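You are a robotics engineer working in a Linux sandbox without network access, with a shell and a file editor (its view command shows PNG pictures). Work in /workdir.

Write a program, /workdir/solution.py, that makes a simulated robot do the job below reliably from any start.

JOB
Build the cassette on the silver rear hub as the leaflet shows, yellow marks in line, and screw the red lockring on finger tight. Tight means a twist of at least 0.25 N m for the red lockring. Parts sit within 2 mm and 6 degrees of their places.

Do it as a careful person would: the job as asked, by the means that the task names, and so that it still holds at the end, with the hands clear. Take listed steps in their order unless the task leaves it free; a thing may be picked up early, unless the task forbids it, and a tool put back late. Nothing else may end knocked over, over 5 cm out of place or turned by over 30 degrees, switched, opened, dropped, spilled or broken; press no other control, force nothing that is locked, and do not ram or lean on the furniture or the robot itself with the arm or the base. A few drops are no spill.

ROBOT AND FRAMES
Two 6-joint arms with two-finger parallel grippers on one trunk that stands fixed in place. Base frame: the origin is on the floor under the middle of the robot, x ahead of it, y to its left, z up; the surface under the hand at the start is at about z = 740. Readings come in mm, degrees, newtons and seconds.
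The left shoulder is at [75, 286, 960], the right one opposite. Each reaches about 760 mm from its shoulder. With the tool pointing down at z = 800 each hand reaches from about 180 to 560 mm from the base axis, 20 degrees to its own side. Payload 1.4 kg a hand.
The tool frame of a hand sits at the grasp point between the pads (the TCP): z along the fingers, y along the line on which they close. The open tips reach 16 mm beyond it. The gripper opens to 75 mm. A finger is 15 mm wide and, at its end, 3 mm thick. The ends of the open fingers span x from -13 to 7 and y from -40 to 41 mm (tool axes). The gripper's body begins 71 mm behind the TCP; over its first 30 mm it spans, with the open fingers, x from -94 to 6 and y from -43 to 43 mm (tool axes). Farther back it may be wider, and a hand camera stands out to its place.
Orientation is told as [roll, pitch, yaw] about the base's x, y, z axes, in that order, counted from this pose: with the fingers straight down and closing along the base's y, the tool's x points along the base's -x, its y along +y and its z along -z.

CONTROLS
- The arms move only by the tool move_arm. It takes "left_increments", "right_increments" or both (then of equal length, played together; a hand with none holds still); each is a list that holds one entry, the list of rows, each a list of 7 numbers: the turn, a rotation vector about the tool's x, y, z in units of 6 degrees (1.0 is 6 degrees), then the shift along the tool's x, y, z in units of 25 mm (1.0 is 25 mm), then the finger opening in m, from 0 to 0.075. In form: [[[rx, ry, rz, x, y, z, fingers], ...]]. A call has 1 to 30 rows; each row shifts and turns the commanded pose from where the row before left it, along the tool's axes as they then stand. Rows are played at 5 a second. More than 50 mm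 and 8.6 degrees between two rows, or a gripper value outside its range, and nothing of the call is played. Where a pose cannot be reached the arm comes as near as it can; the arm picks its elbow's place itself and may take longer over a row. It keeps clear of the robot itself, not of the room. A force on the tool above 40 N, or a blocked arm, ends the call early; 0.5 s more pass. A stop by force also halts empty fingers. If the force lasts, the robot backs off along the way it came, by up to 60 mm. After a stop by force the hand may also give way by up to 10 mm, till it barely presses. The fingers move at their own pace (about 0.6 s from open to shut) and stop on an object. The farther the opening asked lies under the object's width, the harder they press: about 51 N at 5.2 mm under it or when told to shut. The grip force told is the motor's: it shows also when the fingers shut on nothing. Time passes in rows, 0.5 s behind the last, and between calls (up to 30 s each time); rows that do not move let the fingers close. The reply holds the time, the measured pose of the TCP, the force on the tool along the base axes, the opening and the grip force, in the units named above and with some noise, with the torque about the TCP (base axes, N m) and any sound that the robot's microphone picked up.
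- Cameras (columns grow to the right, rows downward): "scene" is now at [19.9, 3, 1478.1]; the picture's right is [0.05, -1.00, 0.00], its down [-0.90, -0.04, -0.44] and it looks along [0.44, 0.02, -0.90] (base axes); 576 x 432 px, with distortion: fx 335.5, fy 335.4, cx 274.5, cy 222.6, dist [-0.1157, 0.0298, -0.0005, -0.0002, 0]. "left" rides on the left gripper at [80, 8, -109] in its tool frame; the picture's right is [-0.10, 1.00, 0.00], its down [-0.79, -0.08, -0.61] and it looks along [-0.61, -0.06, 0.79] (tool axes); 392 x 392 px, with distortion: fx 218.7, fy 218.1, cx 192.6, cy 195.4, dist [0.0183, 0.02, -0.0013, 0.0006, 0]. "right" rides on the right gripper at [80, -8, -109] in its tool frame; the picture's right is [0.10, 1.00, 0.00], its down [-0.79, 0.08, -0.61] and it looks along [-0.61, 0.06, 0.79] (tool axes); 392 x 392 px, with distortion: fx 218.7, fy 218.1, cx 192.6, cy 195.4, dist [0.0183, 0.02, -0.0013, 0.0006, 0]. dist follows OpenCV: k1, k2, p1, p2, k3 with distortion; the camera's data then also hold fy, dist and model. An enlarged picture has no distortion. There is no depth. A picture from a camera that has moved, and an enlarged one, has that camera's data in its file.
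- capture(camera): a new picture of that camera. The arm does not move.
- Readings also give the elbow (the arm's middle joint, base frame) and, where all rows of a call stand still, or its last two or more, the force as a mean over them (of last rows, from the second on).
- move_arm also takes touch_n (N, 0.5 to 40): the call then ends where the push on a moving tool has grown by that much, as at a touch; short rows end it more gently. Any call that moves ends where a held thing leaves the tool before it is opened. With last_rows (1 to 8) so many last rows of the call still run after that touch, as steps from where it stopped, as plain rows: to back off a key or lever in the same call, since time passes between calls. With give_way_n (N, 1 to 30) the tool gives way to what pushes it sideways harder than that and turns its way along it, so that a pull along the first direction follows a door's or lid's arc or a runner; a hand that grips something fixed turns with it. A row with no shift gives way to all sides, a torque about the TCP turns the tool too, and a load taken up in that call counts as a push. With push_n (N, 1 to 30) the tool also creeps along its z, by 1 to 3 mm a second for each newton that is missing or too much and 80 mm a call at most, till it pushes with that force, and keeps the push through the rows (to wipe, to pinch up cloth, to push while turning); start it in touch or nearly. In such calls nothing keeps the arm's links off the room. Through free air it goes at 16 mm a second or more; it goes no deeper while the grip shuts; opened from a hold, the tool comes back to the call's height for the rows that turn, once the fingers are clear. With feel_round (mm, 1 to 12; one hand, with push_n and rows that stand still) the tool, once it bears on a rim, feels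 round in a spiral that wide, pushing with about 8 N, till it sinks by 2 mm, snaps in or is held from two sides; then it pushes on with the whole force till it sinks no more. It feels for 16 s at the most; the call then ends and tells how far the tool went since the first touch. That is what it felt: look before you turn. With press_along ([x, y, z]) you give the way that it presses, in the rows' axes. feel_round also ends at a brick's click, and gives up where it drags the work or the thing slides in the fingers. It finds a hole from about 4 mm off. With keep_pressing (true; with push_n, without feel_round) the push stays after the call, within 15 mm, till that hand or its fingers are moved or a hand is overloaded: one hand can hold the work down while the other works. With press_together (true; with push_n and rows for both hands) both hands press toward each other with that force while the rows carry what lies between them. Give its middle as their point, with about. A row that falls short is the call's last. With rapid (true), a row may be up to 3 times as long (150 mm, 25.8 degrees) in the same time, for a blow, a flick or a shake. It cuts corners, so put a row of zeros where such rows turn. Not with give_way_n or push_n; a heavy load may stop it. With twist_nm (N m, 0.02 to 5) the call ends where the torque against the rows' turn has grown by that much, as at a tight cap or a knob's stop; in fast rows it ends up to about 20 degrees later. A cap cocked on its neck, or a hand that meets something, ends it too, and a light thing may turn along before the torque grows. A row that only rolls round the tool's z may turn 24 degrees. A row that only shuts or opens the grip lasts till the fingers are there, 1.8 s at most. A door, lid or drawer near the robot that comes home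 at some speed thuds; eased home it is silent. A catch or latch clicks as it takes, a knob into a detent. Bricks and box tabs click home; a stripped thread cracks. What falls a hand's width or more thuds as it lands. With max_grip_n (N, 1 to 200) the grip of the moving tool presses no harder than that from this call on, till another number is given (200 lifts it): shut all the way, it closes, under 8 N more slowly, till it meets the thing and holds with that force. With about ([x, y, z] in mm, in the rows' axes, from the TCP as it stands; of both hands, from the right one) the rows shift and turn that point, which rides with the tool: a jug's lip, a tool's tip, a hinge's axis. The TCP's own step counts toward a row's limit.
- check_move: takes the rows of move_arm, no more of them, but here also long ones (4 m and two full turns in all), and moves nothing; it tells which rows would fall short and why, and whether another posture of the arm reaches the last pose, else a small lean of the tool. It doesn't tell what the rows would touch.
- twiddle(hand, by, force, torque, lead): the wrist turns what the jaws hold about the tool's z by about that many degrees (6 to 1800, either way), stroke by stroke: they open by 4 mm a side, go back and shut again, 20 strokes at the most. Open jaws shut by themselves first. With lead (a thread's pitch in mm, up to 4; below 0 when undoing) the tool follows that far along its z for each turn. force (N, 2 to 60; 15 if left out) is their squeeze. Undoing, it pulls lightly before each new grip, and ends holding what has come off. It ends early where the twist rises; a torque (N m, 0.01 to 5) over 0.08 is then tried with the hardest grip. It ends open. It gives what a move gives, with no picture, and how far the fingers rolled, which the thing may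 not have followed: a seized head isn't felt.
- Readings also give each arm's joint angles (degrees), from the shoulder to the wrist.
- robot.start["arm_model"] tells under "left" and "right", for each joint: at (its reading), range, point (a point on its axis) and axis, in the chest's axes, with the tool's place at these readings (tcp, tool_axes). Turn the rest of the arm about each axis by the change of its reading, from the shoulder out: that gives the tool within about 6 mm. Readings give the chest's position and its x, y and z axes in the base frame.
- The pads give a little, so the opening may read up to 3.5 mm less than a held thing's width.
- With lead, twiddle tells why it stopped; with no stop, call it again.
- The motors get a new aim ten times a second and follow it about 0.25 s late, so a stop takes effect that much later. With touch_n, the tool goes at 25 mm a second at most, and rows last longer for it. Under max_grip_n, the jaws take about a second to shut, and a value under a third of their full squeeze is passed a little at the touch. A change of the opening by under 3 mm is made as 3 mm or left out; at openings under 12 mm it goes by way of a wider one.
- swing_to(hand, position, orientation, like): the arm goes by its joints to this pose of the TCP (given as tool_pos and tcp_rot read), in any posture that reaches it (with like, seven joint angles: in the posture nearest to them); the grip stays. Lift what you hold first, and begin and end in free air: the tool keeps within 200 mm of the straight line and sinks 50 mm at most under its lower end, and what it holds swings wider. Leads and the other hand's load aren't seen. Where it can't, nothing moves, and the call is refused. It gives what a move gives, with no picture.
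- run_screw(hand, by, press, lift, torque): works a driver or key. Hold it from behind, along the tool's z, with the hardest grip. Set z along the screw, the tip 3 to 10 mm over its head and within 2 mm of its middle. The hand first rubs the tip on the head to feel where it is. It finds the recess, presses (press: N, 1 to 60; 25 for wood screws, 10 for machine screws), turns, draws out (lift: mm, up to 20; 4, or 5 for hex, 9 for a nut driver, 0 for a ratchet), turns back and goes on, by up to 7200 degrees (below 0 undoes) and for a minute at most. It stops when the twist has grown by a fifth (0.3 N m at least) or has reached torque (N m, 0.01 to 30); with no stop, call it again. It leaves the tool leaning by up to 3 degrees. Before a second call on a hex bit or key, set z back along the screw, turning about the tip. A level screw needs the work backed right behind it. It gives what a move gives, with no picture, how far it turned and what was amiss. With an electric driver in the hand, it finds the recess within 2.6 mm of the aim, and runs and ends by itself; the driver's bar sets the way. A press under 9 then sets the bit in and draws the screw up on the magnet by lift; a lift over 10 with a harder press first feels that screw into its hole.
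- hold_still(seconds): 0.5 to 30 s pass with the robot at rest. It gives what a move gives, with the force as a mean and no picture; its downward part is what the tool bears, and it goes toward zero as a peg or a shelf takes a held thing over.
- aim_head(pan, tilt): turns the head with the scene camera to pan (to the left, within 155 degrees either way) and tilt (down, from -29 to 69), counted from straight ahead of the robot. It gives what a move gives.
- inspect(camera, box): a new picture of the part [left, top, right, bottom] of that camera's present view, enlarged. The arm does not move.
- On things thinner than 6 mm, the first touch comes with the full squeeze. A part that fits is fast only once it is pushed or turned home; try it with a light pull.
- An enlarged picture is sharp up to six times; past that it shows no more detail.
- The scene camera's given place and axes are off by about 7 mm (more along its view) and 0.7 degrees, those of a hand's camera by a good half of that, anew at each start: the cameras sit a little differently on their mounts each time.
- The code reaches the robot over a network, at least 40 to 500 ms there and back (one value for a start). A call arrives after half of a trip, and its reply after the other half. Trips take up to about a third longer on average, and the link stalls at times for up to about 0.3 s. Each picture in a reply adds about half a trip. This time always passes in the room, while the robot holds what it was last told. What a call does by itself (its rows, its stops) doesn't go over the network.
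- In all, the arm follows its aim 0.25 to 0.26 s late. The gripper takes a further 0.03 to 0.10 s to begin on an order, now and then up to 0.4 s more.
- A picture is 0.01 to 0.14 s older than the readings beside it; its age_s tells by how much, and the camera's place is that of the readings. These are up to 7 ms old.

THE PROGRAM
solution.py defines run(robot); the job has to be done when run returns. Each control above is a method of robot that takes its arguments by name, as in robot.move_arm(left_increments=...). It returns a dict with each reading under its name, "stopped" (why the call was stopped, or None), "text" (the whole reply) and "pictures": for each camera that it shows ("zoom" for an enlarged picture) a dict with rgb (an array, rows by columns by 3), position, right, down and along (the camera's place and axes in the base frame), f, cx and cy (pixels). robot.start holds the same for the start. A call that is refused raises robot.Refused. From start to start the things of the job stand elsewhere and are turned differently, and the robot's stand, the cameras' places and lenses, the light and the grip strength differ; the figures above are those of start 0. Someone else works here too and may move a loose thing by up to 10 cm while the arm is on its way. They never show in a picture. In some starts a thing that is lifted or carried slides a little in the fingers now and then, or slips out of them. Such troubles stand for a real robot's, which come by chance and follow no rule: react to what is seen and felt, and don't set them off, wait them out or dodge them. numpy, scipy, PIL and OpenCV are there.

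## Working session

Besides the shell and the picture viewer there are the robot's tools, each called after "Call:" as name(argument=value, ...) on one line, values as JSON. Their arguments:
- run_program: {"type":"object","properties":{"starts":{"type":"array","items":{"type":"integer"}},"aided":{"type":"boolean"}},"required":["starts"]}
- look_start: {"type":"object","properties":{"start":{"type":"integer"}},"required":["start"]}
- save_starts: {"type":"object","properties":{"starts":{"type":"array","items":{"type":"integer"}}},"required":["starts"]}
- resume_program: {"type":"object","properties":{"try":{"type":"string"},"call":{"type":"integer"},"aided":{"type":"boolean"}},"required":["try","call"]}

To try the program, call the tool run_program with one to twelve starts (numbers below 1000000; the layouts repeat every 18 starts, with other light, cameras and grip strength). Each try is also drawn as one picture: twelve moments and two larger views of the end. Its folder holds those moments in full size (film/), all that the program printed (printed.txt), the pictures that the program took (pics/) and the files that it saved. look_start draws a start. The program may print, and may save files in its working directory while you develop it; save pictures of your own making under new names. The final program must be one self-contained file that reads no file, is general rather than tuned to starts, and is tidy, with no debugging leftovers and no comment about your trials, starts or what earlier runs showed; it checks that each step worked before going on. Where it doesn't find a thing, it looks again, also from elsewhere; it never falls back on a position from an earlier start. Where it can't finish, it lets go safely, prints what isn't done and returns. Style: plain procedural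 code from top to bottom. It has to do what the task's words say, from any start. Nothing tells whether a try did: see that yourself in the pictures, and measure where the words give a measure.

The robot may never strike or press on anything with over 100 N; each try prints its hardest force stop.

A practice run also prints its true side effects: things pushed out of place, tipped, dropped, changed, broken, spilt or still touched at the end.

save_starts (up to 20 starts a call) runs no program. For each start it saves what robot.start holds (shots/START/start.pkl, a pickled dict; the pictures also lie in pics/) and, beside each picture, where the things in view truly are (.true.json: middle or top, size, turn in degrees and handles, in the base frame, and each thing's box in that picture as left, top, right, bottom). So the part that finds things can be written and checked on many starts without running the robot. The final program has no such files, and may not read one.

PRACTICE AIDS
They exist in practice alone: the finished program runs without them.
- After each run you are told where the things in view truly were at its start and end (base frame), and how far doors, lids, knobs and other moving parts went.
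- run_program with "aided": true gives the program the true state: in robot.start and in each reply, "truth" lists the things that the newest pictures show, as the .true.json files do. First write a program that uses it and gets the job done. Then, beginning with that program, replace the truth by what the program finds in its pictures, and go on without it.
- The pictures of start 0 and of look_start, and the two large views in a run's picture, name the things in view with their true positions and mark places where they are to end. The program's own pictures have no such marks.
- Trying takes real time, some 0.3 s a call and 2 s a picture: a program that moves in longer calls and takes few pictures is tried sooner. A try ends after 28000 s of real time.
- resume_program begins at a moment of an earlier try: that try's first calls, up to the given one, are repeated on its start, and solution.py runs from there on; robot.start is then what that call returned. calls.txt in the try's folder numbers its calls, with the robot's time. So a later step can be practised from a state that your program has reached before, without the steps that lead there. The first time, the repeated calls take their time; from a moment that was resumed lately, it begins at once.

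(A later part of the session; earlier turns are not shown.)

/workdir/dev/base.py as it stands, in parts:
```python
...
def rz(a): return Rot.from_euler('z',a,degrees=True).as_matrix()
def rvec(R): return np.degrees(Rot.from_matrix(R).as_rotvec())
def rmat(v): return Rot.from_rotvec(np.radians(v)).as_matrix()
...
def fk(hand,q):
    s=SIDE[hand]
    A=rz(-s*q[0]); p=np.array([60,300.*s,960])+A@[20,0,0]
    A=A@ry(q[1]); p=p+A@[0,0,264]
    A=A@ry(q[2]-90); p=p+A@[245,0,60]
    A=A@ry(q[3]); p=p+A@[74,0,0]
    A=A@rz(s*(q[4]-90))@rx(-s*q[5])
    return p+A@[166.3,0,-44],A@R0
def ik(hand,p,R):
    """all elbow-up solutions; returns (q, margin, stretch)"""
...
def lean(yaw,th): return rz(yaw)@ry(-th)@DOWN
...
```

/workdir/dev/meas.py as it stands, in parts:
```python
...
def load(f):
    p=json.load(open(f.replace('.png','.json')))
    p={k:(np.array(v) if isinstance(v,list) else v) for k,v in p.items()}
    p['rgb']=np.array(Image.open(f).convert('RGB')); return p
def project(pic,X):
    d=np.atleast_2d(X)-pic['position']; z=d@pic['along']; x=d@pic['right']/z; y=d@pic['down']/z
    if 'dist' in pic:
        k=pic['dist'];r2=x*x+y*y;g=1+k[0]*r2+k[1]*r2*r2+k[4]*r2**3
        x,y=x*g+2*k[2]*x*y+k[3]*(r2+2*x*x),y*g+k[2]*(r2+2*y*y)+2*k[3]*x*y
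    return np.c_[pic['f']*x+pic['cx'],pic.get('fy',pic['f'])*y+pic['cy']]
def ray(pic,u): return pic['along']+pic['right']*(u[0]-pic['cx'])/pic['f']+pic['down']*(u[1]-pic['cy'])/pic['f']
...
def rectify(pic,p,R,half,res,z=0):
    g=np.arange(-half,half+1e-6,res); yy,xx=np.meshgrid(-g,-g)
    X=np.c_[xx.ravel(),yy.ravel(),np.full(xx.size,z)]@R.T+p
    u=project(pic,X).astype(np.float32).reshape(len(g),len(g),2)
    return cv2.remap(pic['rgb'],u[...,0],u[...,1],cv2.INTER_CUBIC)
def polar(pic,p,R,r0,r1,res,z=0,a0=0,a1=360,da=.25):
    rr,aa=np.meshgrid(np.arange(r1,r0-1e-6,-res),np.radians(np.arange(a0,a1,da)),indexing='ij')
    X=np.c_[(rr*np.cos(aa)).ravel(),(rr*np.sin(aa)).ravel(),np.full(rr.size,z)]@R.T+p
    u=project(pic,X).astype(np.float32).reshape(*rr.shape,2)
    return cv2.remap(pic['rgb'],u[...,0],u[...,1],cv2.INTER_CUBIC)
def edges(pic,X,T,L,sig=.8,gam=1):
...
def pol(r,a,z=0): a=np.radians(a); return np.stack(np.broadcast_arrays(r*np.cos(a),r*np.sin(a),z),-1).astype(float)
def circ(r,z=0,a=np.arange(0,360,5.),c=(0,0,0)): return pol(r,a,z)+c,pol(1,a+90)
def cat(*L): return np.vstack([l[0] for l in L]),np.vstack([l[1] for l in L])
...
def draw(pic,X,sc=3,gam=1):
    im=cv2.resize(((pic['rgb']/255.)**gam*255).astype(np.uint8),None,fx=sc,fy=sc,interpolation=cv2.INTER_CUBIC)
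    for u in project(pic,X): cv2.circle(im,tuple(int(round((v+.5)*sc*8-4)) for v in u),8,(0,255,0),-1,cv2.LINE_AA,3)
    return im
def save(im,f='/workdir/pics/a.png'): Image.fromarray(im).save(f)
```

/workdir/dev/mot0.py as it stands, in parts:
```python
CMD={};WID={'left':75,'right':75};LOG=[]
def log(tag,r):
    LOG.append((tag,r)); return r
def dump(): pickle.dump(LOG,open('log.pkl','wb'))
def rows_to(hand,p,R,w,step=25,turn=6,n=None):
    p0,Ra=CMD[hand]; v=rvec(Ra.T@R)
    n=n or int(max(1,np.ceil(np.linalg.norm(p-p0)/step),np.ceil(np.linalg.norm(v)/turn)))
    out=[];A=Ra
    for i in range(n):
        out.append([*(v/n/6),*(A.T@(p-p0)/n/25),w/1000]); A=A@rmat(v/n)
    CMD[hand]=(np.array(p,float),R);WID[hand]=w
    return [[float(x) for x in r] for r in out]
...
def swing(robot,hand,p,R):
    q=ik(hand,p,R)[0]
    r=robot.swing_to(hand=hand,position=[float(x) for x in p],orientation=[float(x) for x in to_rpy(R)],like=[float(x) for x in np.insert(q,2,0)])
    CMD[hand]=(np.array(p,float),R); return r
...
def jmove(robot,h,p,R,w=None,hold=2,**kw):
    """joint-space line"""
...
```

View /workdir/pics/a.png

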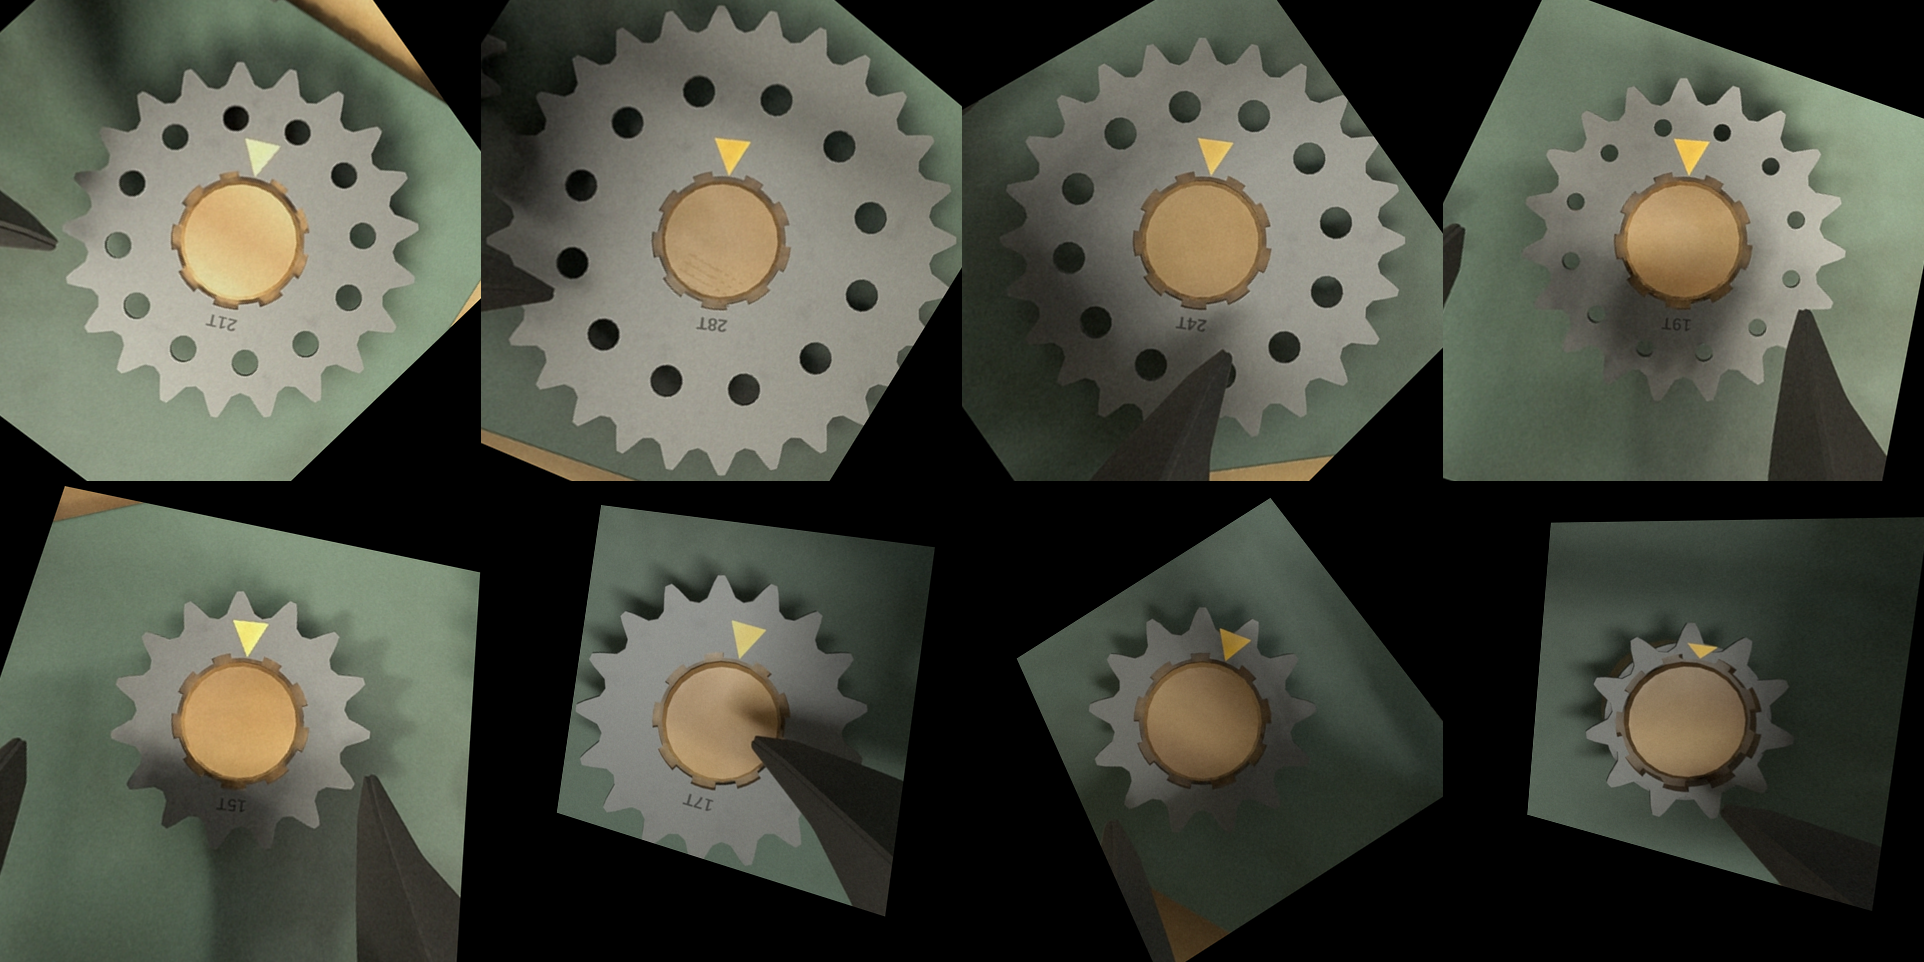

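```bash
cd /workdir; cat > /tmp/t.py <<'E'
import sys; sys.path.insert(0,'dev')
from meas import *
import glob
Z6=sorted(glob.glob('runs/006_start13/pics/*zoom.png'));Z7=sorted(glob.glob('runs/007_start13/pics/*zoom.png'))
out=pickle.load(open('/tmp/sp.pkl','rb'))
fine={21:Z6[2],28:Z6[4],24:Z7[4],19:Z7[6],15:Z7[8]}
ims=[]
for N,(f,p,R) in out.items():
    pic=load(f); im=rectify(pic,p,R,60,.1).astype(float)
    g=np.arange(-60,60+1e-6,.1); yy,xx=np.meshgrid(-g,-g); rr=np.hypot(xx,yy)
    m=((im[...,0]+im[...,1])/2-im[...,2]>.3*im[...,0])&(im[...,1]>.55*im[...,0])&(rr>17.8 if N==11 else rr>18.3)&(rr<27)&(xx>10)&(np.abs(yy)<14)
    a=np.degrees(np.arctan2(yy[m].mean(),xx[m].mean())); print(N,'mark',round(a,2),round(a/(360/N),3),rr[m].max())
    if N>=19:
        def model(t): return cat(*[circ(t['h'],0,np.arange(0,360,30.),pol(t['R'],t['a']+30*k)) for k in range(12)])
        th={28:dict(h=4,R=38,a=8.5),24:dict(h=4,R=33.7,a=7.5),21:dict(h=3.2,R=30.6,a=2),19:dict(h=2.2,R=28.5,a=10)}[N]
        for L in (4,2,2):
            X,T=model(th); e,n,w=edges(pic,X@R.T+p,T@R.T,L)
            s=least_squares(lambda x:((project(pic,model(dict(zip(th,x)))[0]@R.T+p)-e)*n).sum(1),list(th.values()),loss='cauchy',f_scale=.3); th=dict(zip(th,s.x))
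        print('   holes',th,'rel to gap',(th['a']+180/N)%30)
    if N in fine: pic=load(fine[N])
    ims.append(polar(pic,p,R@rz(-180/N),14,19.5,.05,a0=-180,a1=180,da=.2))
im=np.vstack(ims)
for a in range(0,1800,100): im[:,a]=im[:,a]//2
for k in range(8):
    for r in (16,17,18): im[k*111+int((19.5-r)/.05),::4]=255
save(im)
E
python3 /tmp/t.py
```

```text
/tmp/t.py:12: RuntimeWarning: Mean of empty slice.
  a=np.degrees(np.arctan2(yy[m].mean(),xx[m].mean())); print(N,'mark',round(a,2),round(a/(360/N),3),rr[m].max())
numpy/_core/_methods.py:144: RuntimeWarning: invalid value encountered in scalar divide
  ret = ret.dtype.type(ret / rcount)
Traceback (most recent call last):
  File "/tmp/t.py", line 12, in <module>
    a=np.degrees(np.arctan2(yy[m].mean(),xx[m].mean())); print(N,'mark',round(a,2),round(a/(360/N),3),rr[m].max())
                                                                                                      ~~~~~~~~~^^
ValueError: zero-size array to reduction operation maximum which has no identity
```

View /workdir/pics/a.png

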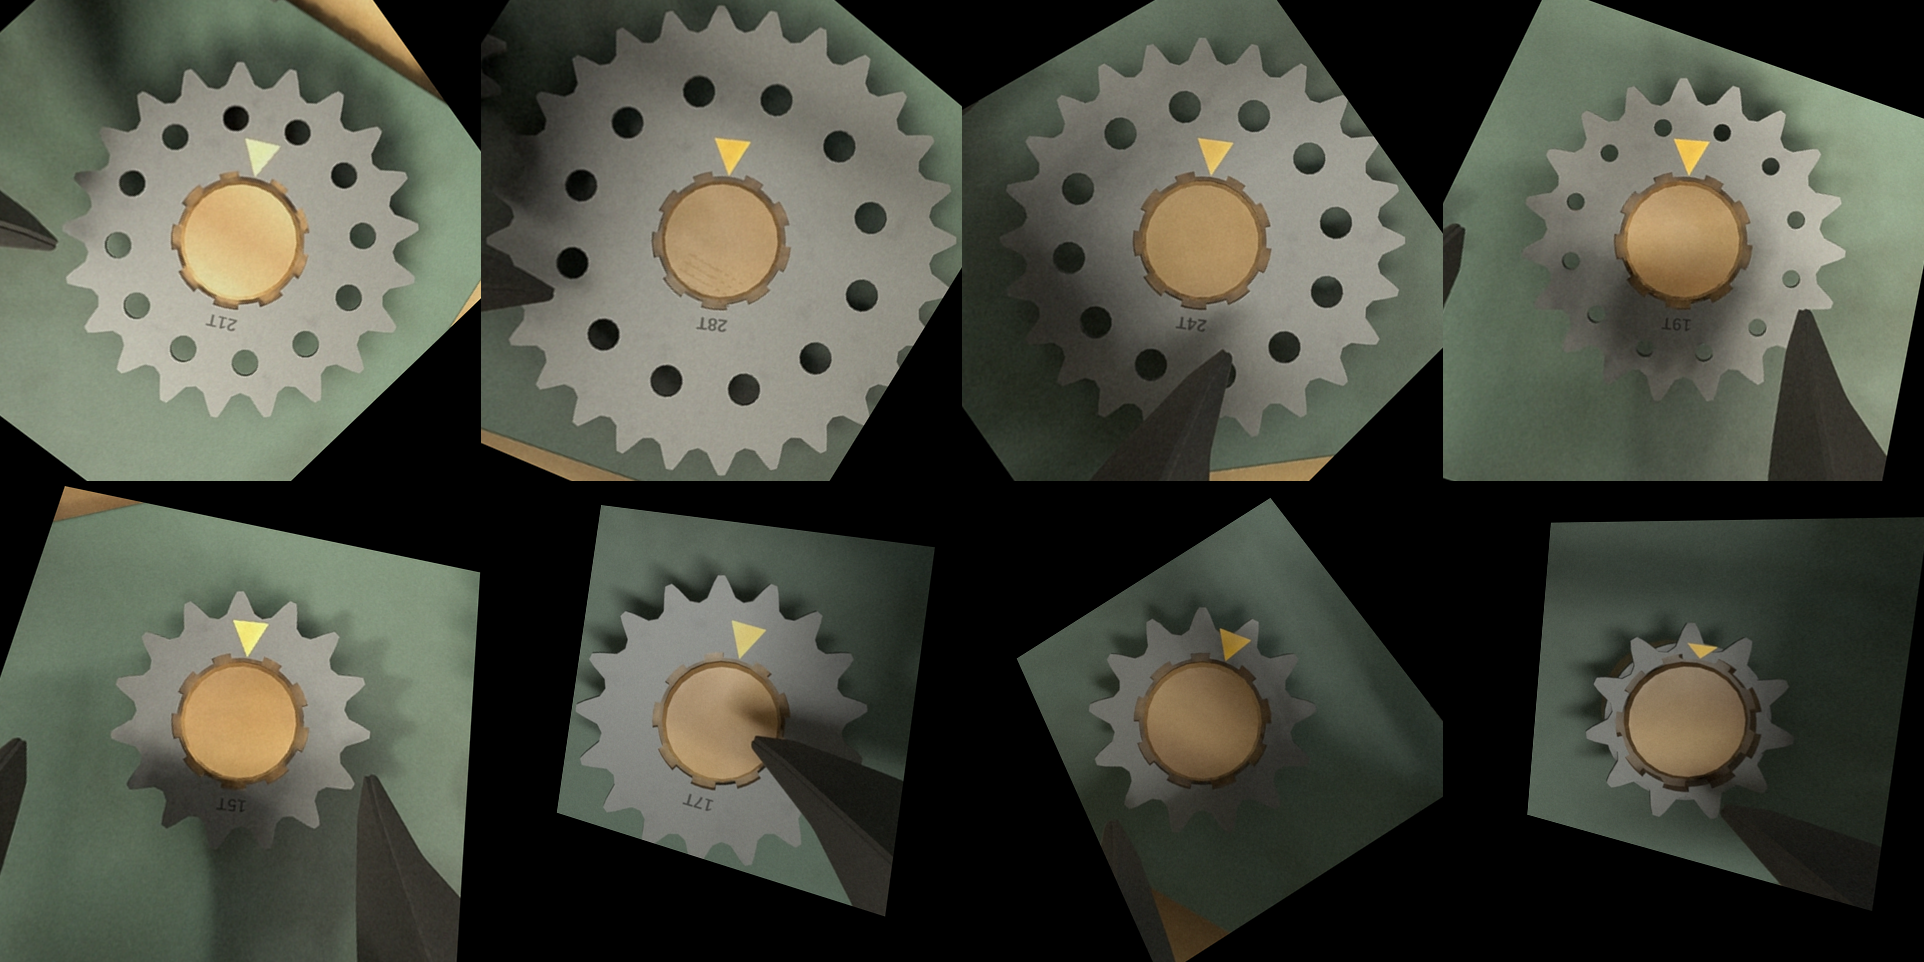

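```bash
cd /workdir; sed -i 's/>.3\*im\[...,0\])/>.2*im[...,0])/' /tmp/t.py; python3 /tmp/t.py
```

```text
21 mark -11.73 -0.684 25.1246890528019
   holes {'h': np.float64(3.2936234377232823), 'R': np.float64(30.639931761583185), 'a': np.float64(2.1311663747811274)} rel to gap 10.702594946209699
28 mark -6.5 -0.505 26.03113520382828
   holes {'h': np.float64(3.957379484792728), 'R': np.float64(37.6981863451887), 'a': np.float64(8.5752584883456)} rel to gap 15.003829916917029
24 mark -7.46 -0.498 25.815692901798577
   holes {'h': np.float64(3.9880509770479153), 'R': np.float64(33.66537979374575), 'a': np.float64(7.495788551915153)} rel to gap 14.995788551915153
19 mark -4.9 -0.259 26.99796288611362
   holes {'h': np.float64(2.2122533576221985), 'R': np.float64(28.616231276825474), 'a': np.float64(10.271378875986485)} rel to gap 19.7450630865128
15 mark -5.97 -0.249 26.758550035455695
17 mark -16.05 -0.758 25.50686182187054
13 mark -20.33 -0.734 26.205724565444893
11 mark 1.11 0.034 23.6814273218478
```

```bash
cd /workdir; cat > /tmp/t.py <<'E'
import sys; sys.path.insert(0,'dev')
from meas import *
import glob
Z6=sorted(glob.glob('runs/006_start13/pics/*zoom.png'));Z7=sorted(glob.glob('runs/007_start13/pics/*zoom.png'))
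out=pickle.load(open('/tmp/sp.pkl','rb'))
fine={21:Z6[2],28:Z6[4],24:Z7[4],19:Z7[6],15:Z7[8]}
ims=[]
for N,(f,p,R) in out.items():
    if N==11: continue
    R=R@rz(-((.5+N/4)%1)*360/N)
    pic=load(fine.get(N,f))
    if N in (28,24,19): ims.append(polar(pic,p,R,14,19.5,.04,a0=-180,a1=180,da=.2))
    th=dict(ri=16.3,ro=17.6)
    A=[(23.5,36.),(53,75),(93,115),(133,155),(173,195),(213,235),(253,275),(293,315),(328,340)]
    if N==24: rect=rectify(pic,p,R,30,.07)
im=np.vstack(ims)
for a in range(0,1800,100): im[:,a]=im[:,a]//2
for k in range(3):
    for r in (16,17,18): im[k*138+int((19.5-r)/.04),::4]=255
W=np.zeros((im.shape[0]+rect.shape[0],1800,3),np.uint8);W[:im.shape[0]]=im;W[im.shape[0]:,:rect.shape[1]]=rect
pic=load(Z7[0]); b=cv2.resize(((pic['rgb'][50:290,100:340]/255.)**.55*255).astype(np.uint8),(rect.shape[0],)*2,interpolation=cv2.INTER_CUBIC)
W[im.shape[0]:,900:900+rect.shape[0]]=b
save(W)
E
python3 /tmp/t.py
```

```text
(no output)
```

View /workdir/pics/a.png

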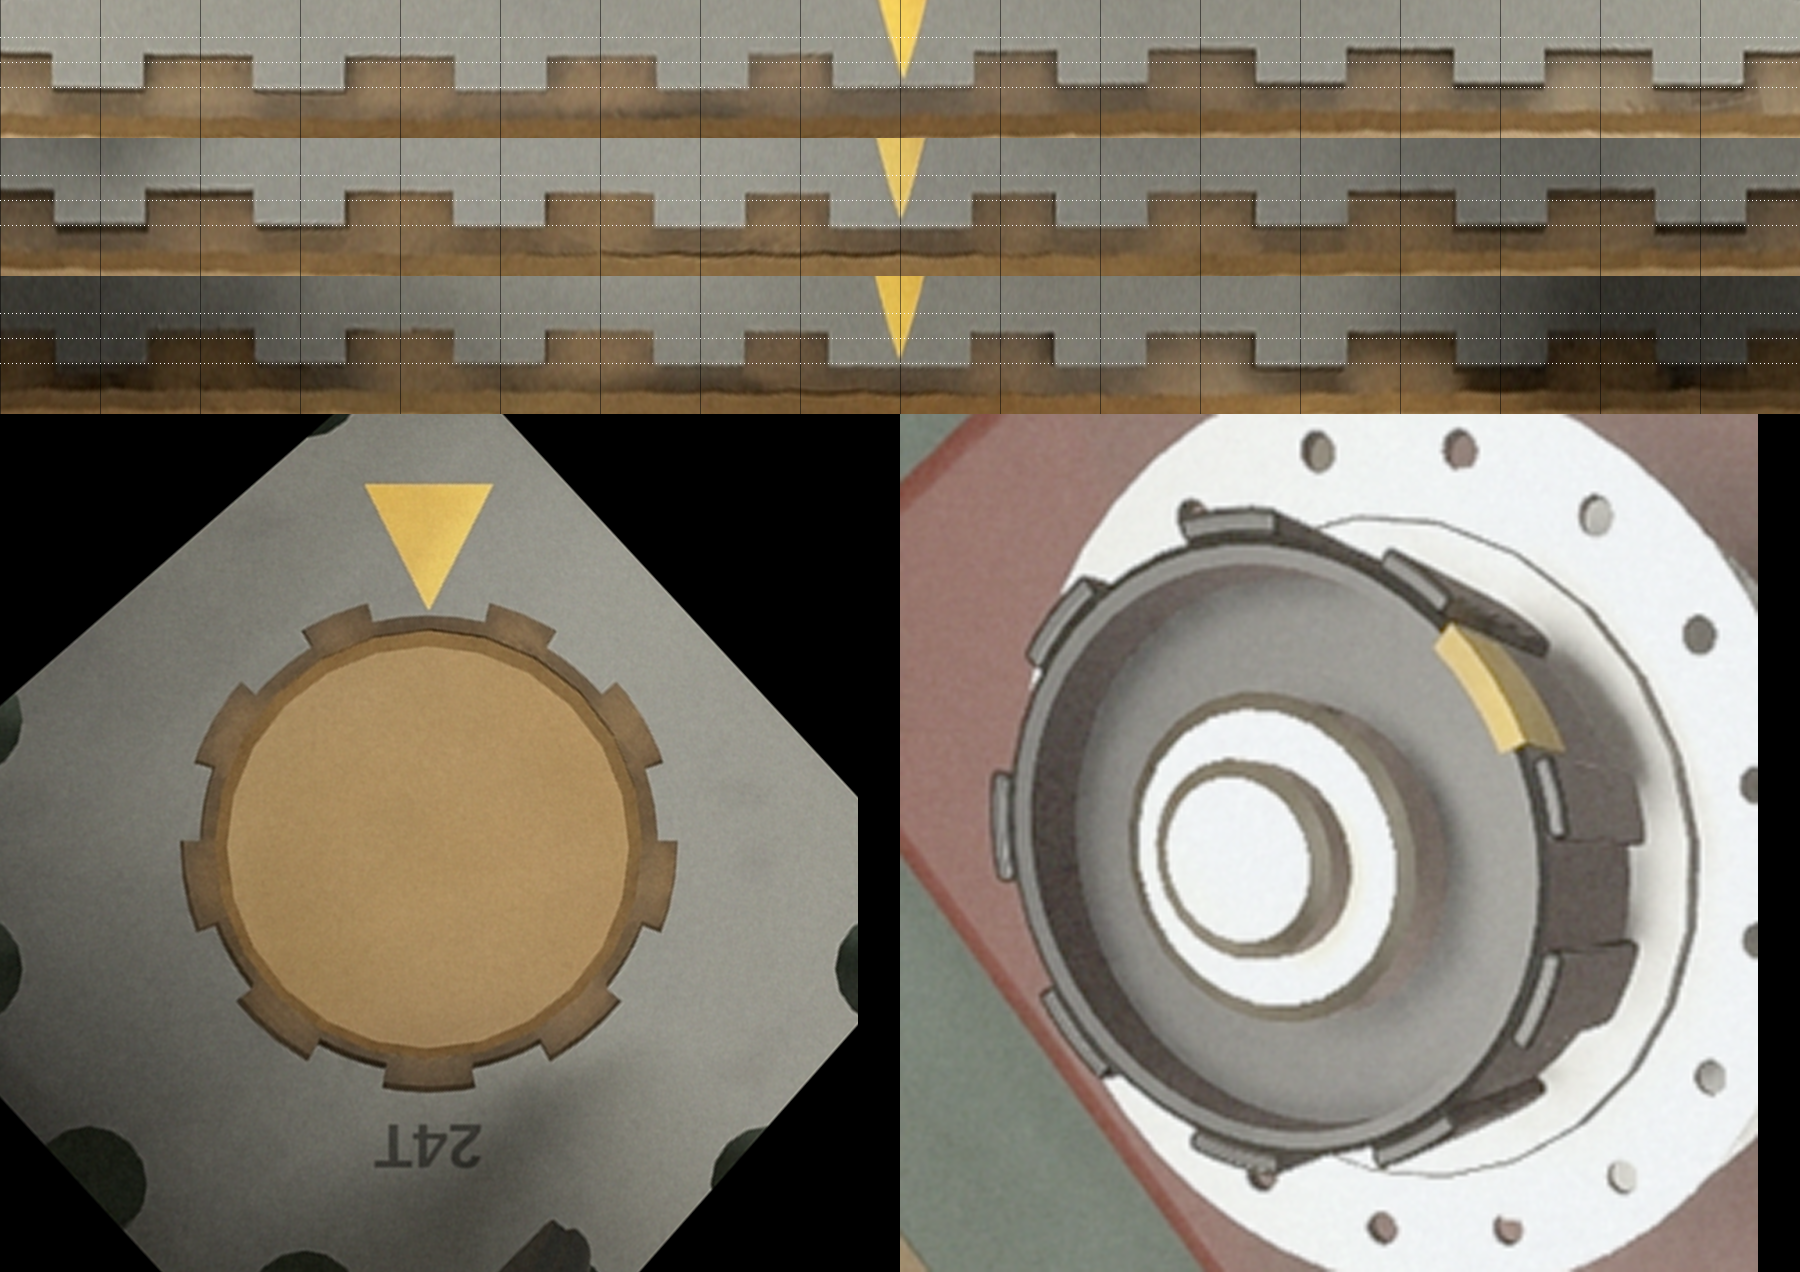

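```bash
cd /workdir; cat > /tmp/t2.py <<'E'
import sys; sys.path.insert(0,'dev')
from meas import *
import glob
Z6=sorted(glob.glob('runs/006_start13/pics/*zoom.png'));Z7=sorted(glob.glob('runs/007_start13/pics/*zoom.png'));Z4=sorted(glob.glob('runs/004_start0/pics/*zoom.png'));Z3=sorted(glob.glob('runs/003_start6/pics/*zoom.png'))
fs=[Z7[0],Z7[1],Z7[2],Z4[0],Z4[1],Z3[5]]
pics=[load(f) for f in fs]
top=[(194,177),(200,195),(205,208),(183,225),(182,203),(301,75)]
def model(t):
    A=np.arange(0,360,8.)
    return cat(circ(t['ra'],t['za'],A[::2]),circ(t['rn'],t['zn'],A),circ(t['ri'],0,A),circ(t['rf'],t['zf'],A[::1]),*[circ(t['h'],t['zf'],np.arange(0,360,60.),pol(t['rh'],t['ah']+22.5*k)) for k in range(16)])
th=dict(ra=4.2,za=7.,rn=7.6,zn=1.,ri=14.5,rf=29.,zf=-41.,h=1.3,rh=25.,ah=0.)
poses=[]
ims=[]
for pic,u in zip(pics,top):
    H=np.array([435,95,888.]) if len(poses)<3 else np.array([435,-5,888.]) if len(poses)<5 else np.array([535,-55,888.])
    d=ray(pic,u); p=pic['position']+d*((H-pic['position'])@pic['along'])
    # rotate the hub with the viewing error
    a=(H-pic['position']);a/=np.linalg.norm(a); b=d/np.linalg.norm(d); R=rmat(np.degrees(np.cross(a,b)))@rz(180)
    poses.append((p-7*R[:,2],R))
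    ims.append(draw(pic,model(th)[0]@R.T+poses[-1][0],1.6,.6)[:627,:627] if len(poses)<6 else draw(pic,model(th)[0]@R.T+poses[-1][0],3,.6)[100:727,580:1207])
save(np.vstack([np.hstack(ims[:3]),np.hstack(ims[3:])]))
E
python3 /tmp/t2.py
```

```text
(no output)
```

View /workdir/pics/a.png

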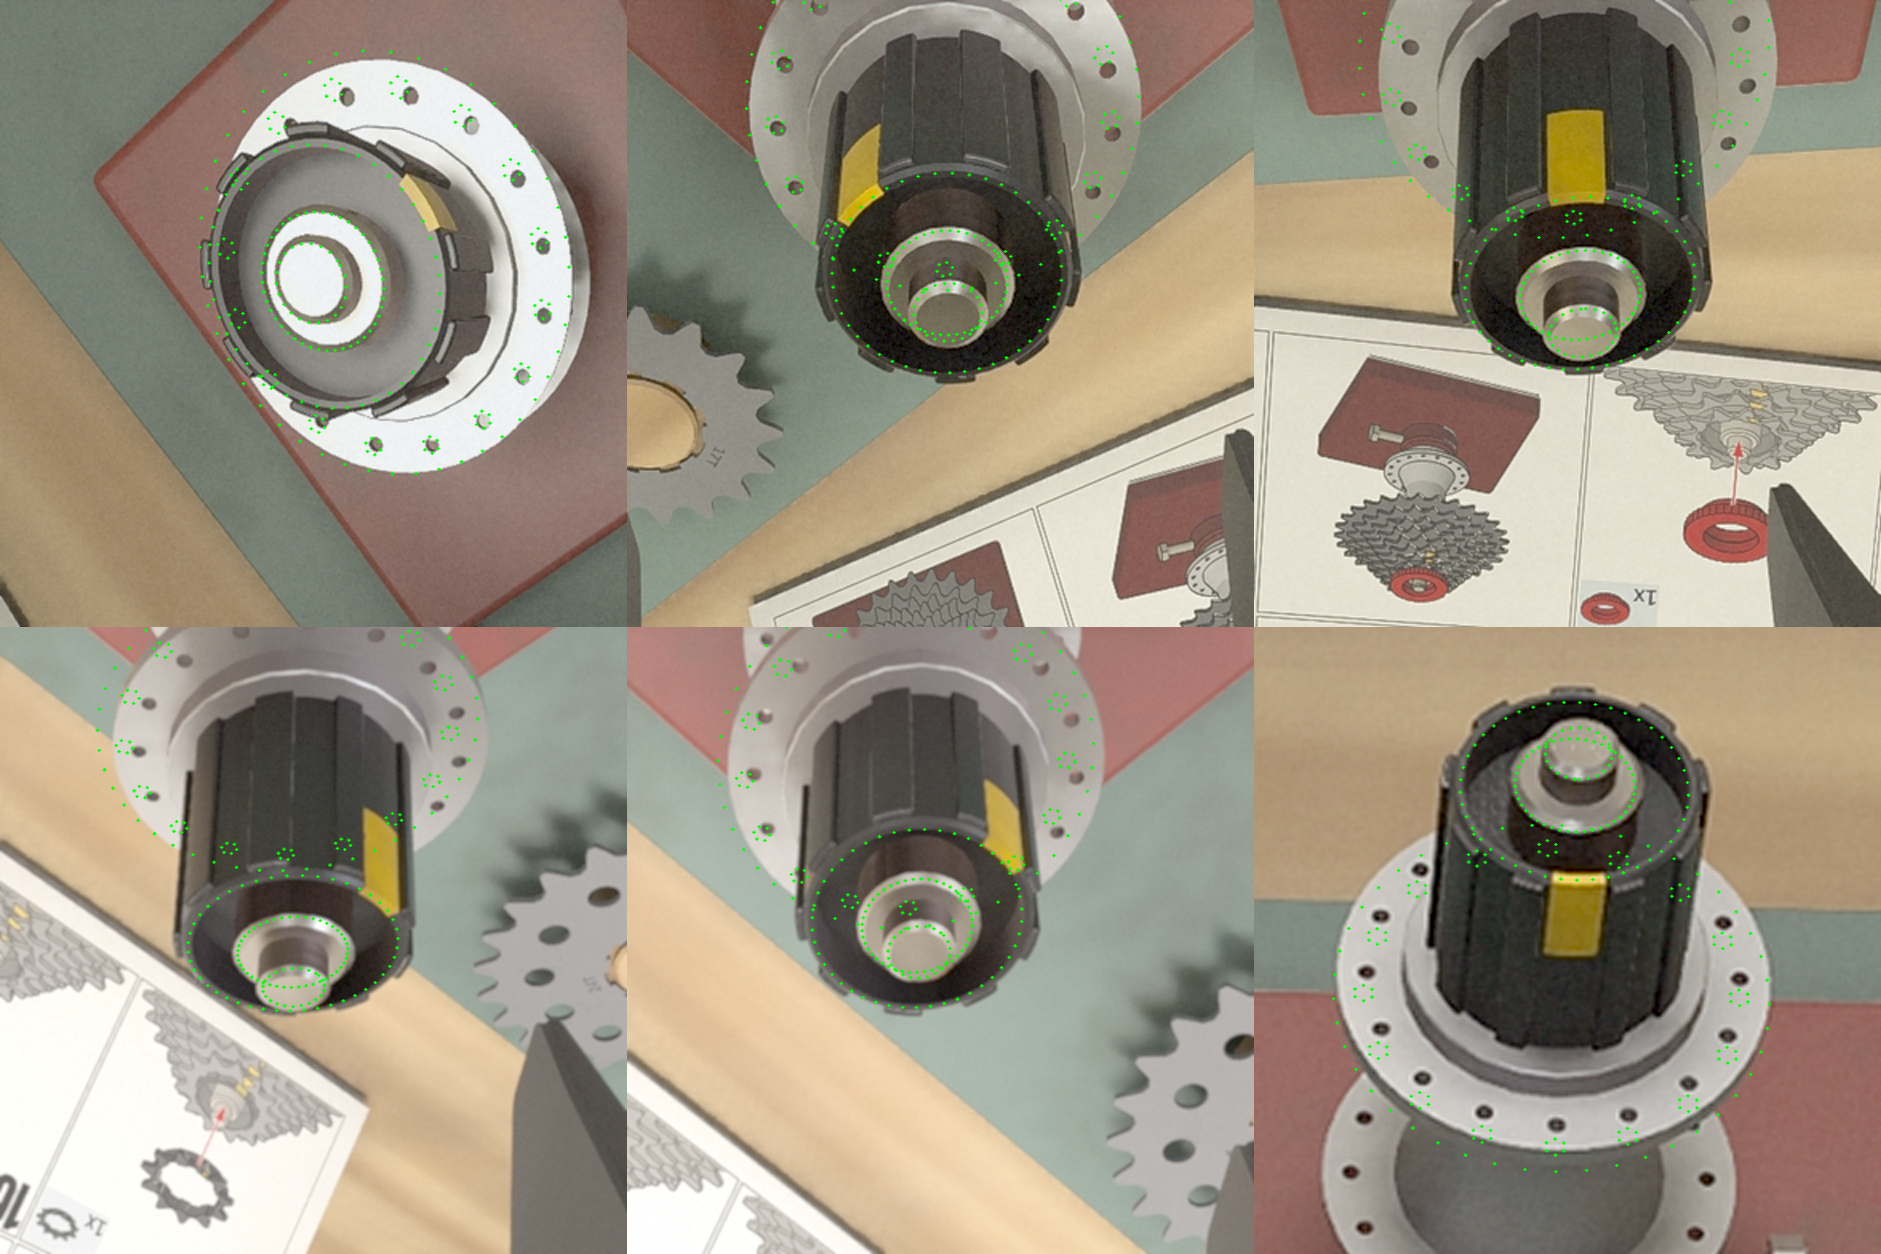

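```bash
cd /workdir; cat >> /tmp/t2.py <<'E'
def vis(t,c,X):
    d=c-X; ok=np.ones(len(X),bool)
    for z,r in [(zz,18.5) for zz in np.arange(-34,1,3.)]+[(t['za'],5.3),(t['za']-3,5.3),(t['zn']-.5,8.5),(-35,21.5)]:
        s=(z-X[:,2])/d[:,2]; P=X+d*s[:,None]
        hid=(s>1e-3)&(np.hypot(P[:,0],P[:,1])<r)
        if r>18: hid&=X[:,2]<-20
        ok&=~hid
    return ok
th['zf']=-39.5
from scipy.optimize import minimize
newp=[]
for pic,(p,R) in zip(pics,poses):
    X,T=model(th); v=vis(th,R.T@(pic['position']-p),X); X=X[v];T=T[v]; best=None
    g=cv2.cvtColor(pic['rgb'],cv2.COLOR_RGB2GRAY).astype(float); gx=gaussian_filter(g,1.2,order=(0,1)); gy=gaussian_filter(g,1.2,order=(1,0))
    for a in np.arange(-8,8.1,1):
     for b in np.arange(-8,8.1,1):
      for c in np.arange(-6,6.1,2):
       for s in (-6,-3,0,3,6):
        Q=R@rmat([a,b,c]); pp=p+s*(p-pic['position'])/np.linalg.norm(p-pic['position'])
        u=project(pic,X@Q.T+pp); t=project(pic,(X+.01*T)@Q.T+pp)-u; t/=np.linalg.norm(t,axis=1)[:,None]
        i=np.round(u).astype(int).clip(0,391)
        sc=np.sqrt(np.abs(gx[i[:,1],i[:,0]]*t[:,1]-gy[i[:,1],i[:,0]]*t[:,0])).sum()
        if best is None or sc>best[0]: best=(sc,pp,Q)
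    newp.append(best[1:])
th,ps,r=fit(pics,newp,model,th,Ls=(5,4,3,2,2),free=['ra','za','rn','zn','ri','zf','h','rh'],vis=vis,gam=.6)
print(th,r)
for p,R in ps: print(p,rvec(R@rz(180)))
pickle.dump((fs,ps,th),open('/tmp/hub.pkl','wb'))
ims=[]
for j,(pic,(p,R)) in enumerate(zip(pics,ps)):
    X=model(th)[0]; X=X[vis(th,R.T@(pic['position']-p),X)]
    ims.append(draw(pic,X@R.T+p,1.6,.6)[:627,:627] if j<5 else draw(pic,X@R.T+p,3,.6)[100:727,580:1207])
save(np.vstack([np.hstack(ims[:3]),np.hstack(ims[3:])]))
# unwrapped side of the freehub and its top
rows=[]
for j in (2,3):
  for r in (15.7,17.):
    pic=pics[j];p,R=ps[j]; c=R.T@(pic['position']-p); a0=round(np.degrees(np.arctan2(c[1],c[0]))/10)*10
    zz,aa=np.meshgrid(np.arange(2,-42,-.1),np.arange(a0-75,a0+75,.333),indexing='ij')
    u=project(pic,pol(r,aa.ravel(),zz.ravel())@R.T+p).astype(np.float32).reshape(*zz.shape,2)
    im=((cv2.remap(pic['rgb'],u[...,0],u[...,1],cv2.INTER_CUBIC)/255.)**.4*255).astype(np.uint8)
    im[20::100,::4]=255; im[::6,15::30]=255; rows.append(im); print(j,r,a0)
top=((polar(pics[0],*ps[0],13,18.5,.04,a0=-180,a1=180,da=.2)/255.)**.6*255).astype(np.uint8)
top2=((polar(pics[0],*ps[0],13,18.5,.04,z=-1,a0=-180,a1=180,da=.2)/255.)**.6*255).astype(np.uint8)
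for t in(top,top2):
    t[::4,::100]=255
    for r in (14,15,16,17): t[int((18.5-r)/.04),::5]=(255,0,0)
save(np.vstack([np.hstack(rows)[:,:1800],top,top2]),'pics/b.png')
E
time python3 /tmp/t2.py
```

```text
{'ra': np.float64(5.113497389284737), 'za': np.float64(6.4756495879251315), 'rn': np.float64(8.567005444535233), 'zn': np.float64(0.3281888708703837), 'ri': np.float64(14.913503556735453), 'rf': 29.0, 'zf': np.float64(-38.74679485541854), 'h': np.float64(1.1312622921176412), 'rh': np.float64(24.96575808529154), 'ah': 0.0} 0.20869861039565032
[432.28  93.03 872.51] [ 0.95  1.5  -1.74]
[434.53  96.76 876.21] [ 2.31  1.43 -1.43]
[431.77  96.6  879.98] [ 1.54 -1.05 -3.04]
[436.77  -7.5  872.57] [-0.54  2.97 -4.01]
[433.5  -11.1  874.02] [-1.38  2.66 -4.06]
[548.07 -58.77 878.4 ] [ 0.2  -0.47 -0.28]
2 15.7 0
2 17.0 0
3 15.7 50
3 17.0 50
real	0m11.264s
user	0m14.356s
sys	0m0.136s
```

View /workdir/pics/b.png

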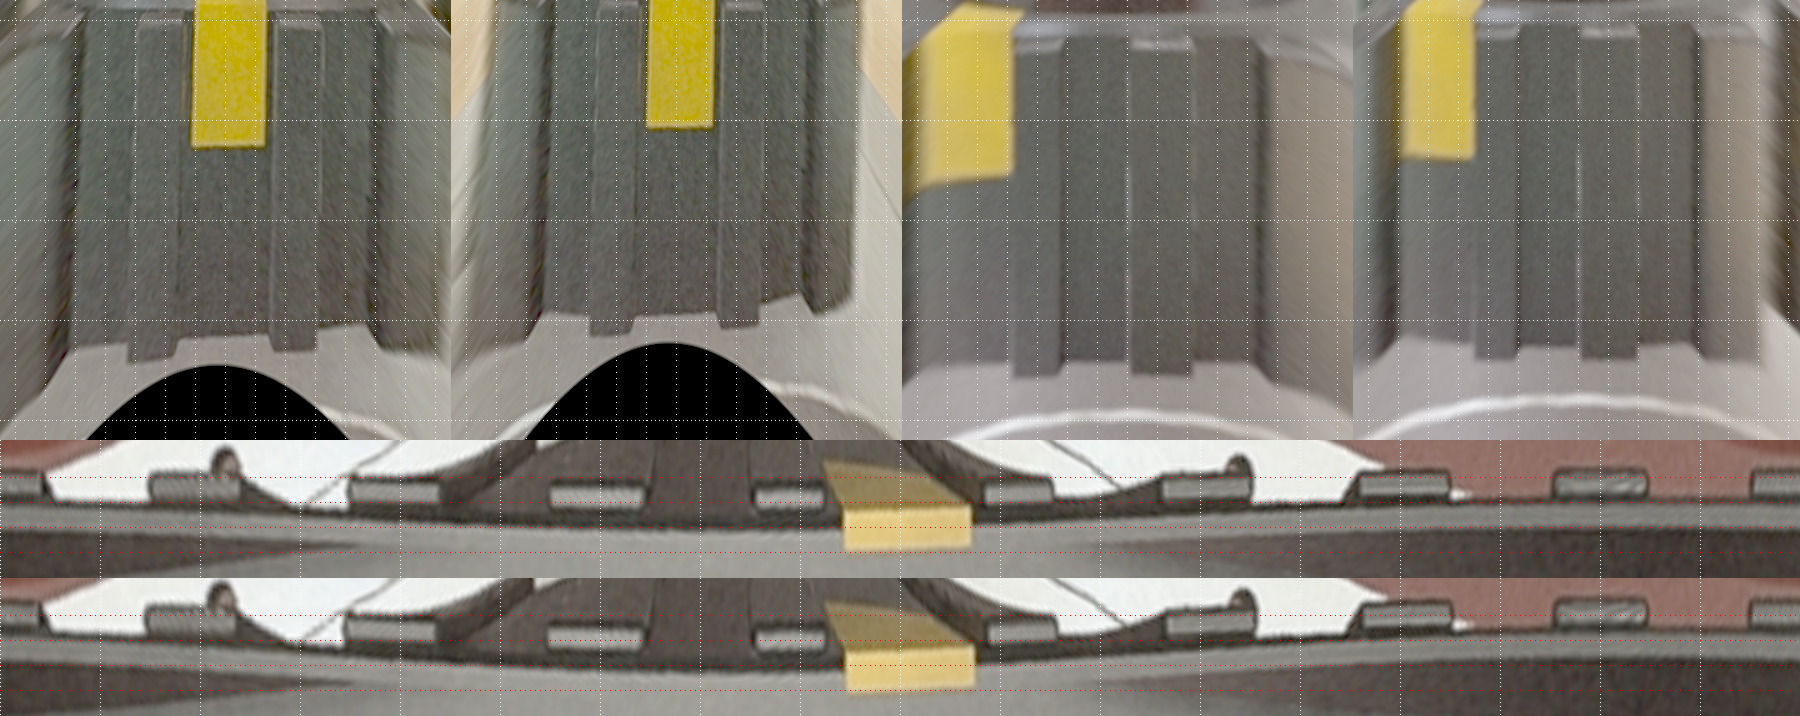

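```bash
cd /workdir
cat > dev/e1.py <<'E'
def jcmd(robot,h,qs,w=75):
    rows=[]
    for q in qs: rows+=rows_to(h,*fk(h,q),w,45,8)
    return robot.move_arm(**{h+'_increments':[rows]})
def run(robot):
    h='right'
    swing(robot,'left',np.array([300,380,990.]),lean(0,10))
    swing(robot,h,np.array([300,-300,990.]),lean(0,10))
    jmove(robot,h,np.array([470,-150,830.]),lean(25,15))
    q0=ik(h,*CMD[h])[0]
    pic=robot.capture(camera=h)['pictures'][h]
    u=project(pic,[465,-145,771])[0]; box=[float(v) for v in (u[0]-70,u[1]-70,u[0]+70,u[1]+70)]
    for j in range(6):
        seq=np.r_[np.arange(0,2,.1),np.arange(2,-2,-.1),np.arange(-2,0.01,.1)]*(0.5 if j==0 else 1)
        for i,d in enumerate(seq):
            q=q0+np.eye(6)[j]*d
            r=jcmd(robot,h,[q]); r['q']=q; log(('ramp',j),r)
            if i%4==0:
                r=robot.inspect(camera=h,box=box); r['q']=q; log(('pic',j),r)
    dump()
E
cat dev/base.py dev/mot0.py dev/e1.py > solution.py
```

```text
(no output)
```

Call:
run_program(starts=[0])

```text
start 0: the program ran to its end; ended at 477 s after 616 calls; force stops 0; side effects: none; picture: runs/008_start0/film.png
truly, at the start (base frame, mm): twenty-eight-tooth sprocket middle [450.0, 320.0, 770.0], turned -78.0 degrees; black spacer ring middle [275.0, -130.0, 772.0], turned -90.0 degrees; twenty-four-tooth sprocket middle [455.0, 165.0, 770.0], turned -105.0 degrees; black spacer ring middle [275.0, -205.0, 772.0], turned -90.0 degrees; twenty-one-tooth sprocket middle [290.0, 330.0, 770.0], turned -70.0 degrees; black spacer ring middle [275.0, -280.0, 772.0], turned -90.0 degrees; nineteen-tooth sprocket middle [305.0, 205.0, 770.0], turned -98.0 degrees; black spacer ring middle [360.0, -130.0, 772.0], turned -90.0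 degrees; seventeen-tooth sprocket middle [465.0, -145.0, 770.0], turned -76.0 degrees; black spacer ring middle [360.0, -205.0, 772.0], turned -90.0 degrees; fifteen-tooth sprocket middle [290.0, 95.0, 770.0], turned -108.0 degrees; black spacer ring middle [360.0, -280.0, 772.0], turned -90.0 degrees; thirteen-tooth sprocket middle [470.0, -340.0, 770.0], turned -81.0 degrees; eleven-tooth sprocket middle [470.0, -248.0, 771.0], turned -102.0 degrees; red lockring middle [325.0, -355.0, 766.0], turned -90.0 degrees; cassette job board middle [375.0, -5.0, 756.0], turned -90.0 degrees
truly, at the end (base frame, mm): twenty-eight-tooth sprocket middle [450.0, 320.0, 770.0], turned -78.0 degrees; black spacer ring middle [275.0, -130.0, 772.0], turned -90.0 degrees; twenty-four-tooth sprocket middle [455.0, 165.0, 770.0], turned -105.0 degrees; black spacer ring middle [275.0, -205.0, 772.0], turned -90.0 degrees; twenty-one-tooth sprocket middle [290.0, 330.0, 770.0], turned -70.0 degrees; black spacer ring middle [275.0, -280.0, 772.0], turned -90.0 degrees; nineteen-tooth sprocket middle [305.0, 205.0, 770.0], turned -98.0 degrees; black spacer ring middle [360.0, -130.0, 772.0], turned -90.0 degrees; seventeen-tooth sprocket middle [465.0, -145.0, 770.0], turned -76.0 degrees; black spacer ring middle [360.0, -205.0, 772.0], turned -90.0 degrees; fifteen-tooth sprocket middle [290.0, 95.0, 770.0], turned -108.0 degrees; black spacer ring middle [360.0, -280.0, 772.0], turned -90.0 degrees; thirteen-tooth sprocket middle [470.0, -340.0, 770.0], turned -81.0 degrees; eleven-tooth sprocket middle [470.0, -248.0, 771.0], turned -102.0 degrees; red lockring middle [325.0, -355.0, 766.0], turned -90.0 degrees; silver rear hub middle [435.0, -5.0, 819.0], turned -90.0 degrees
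```

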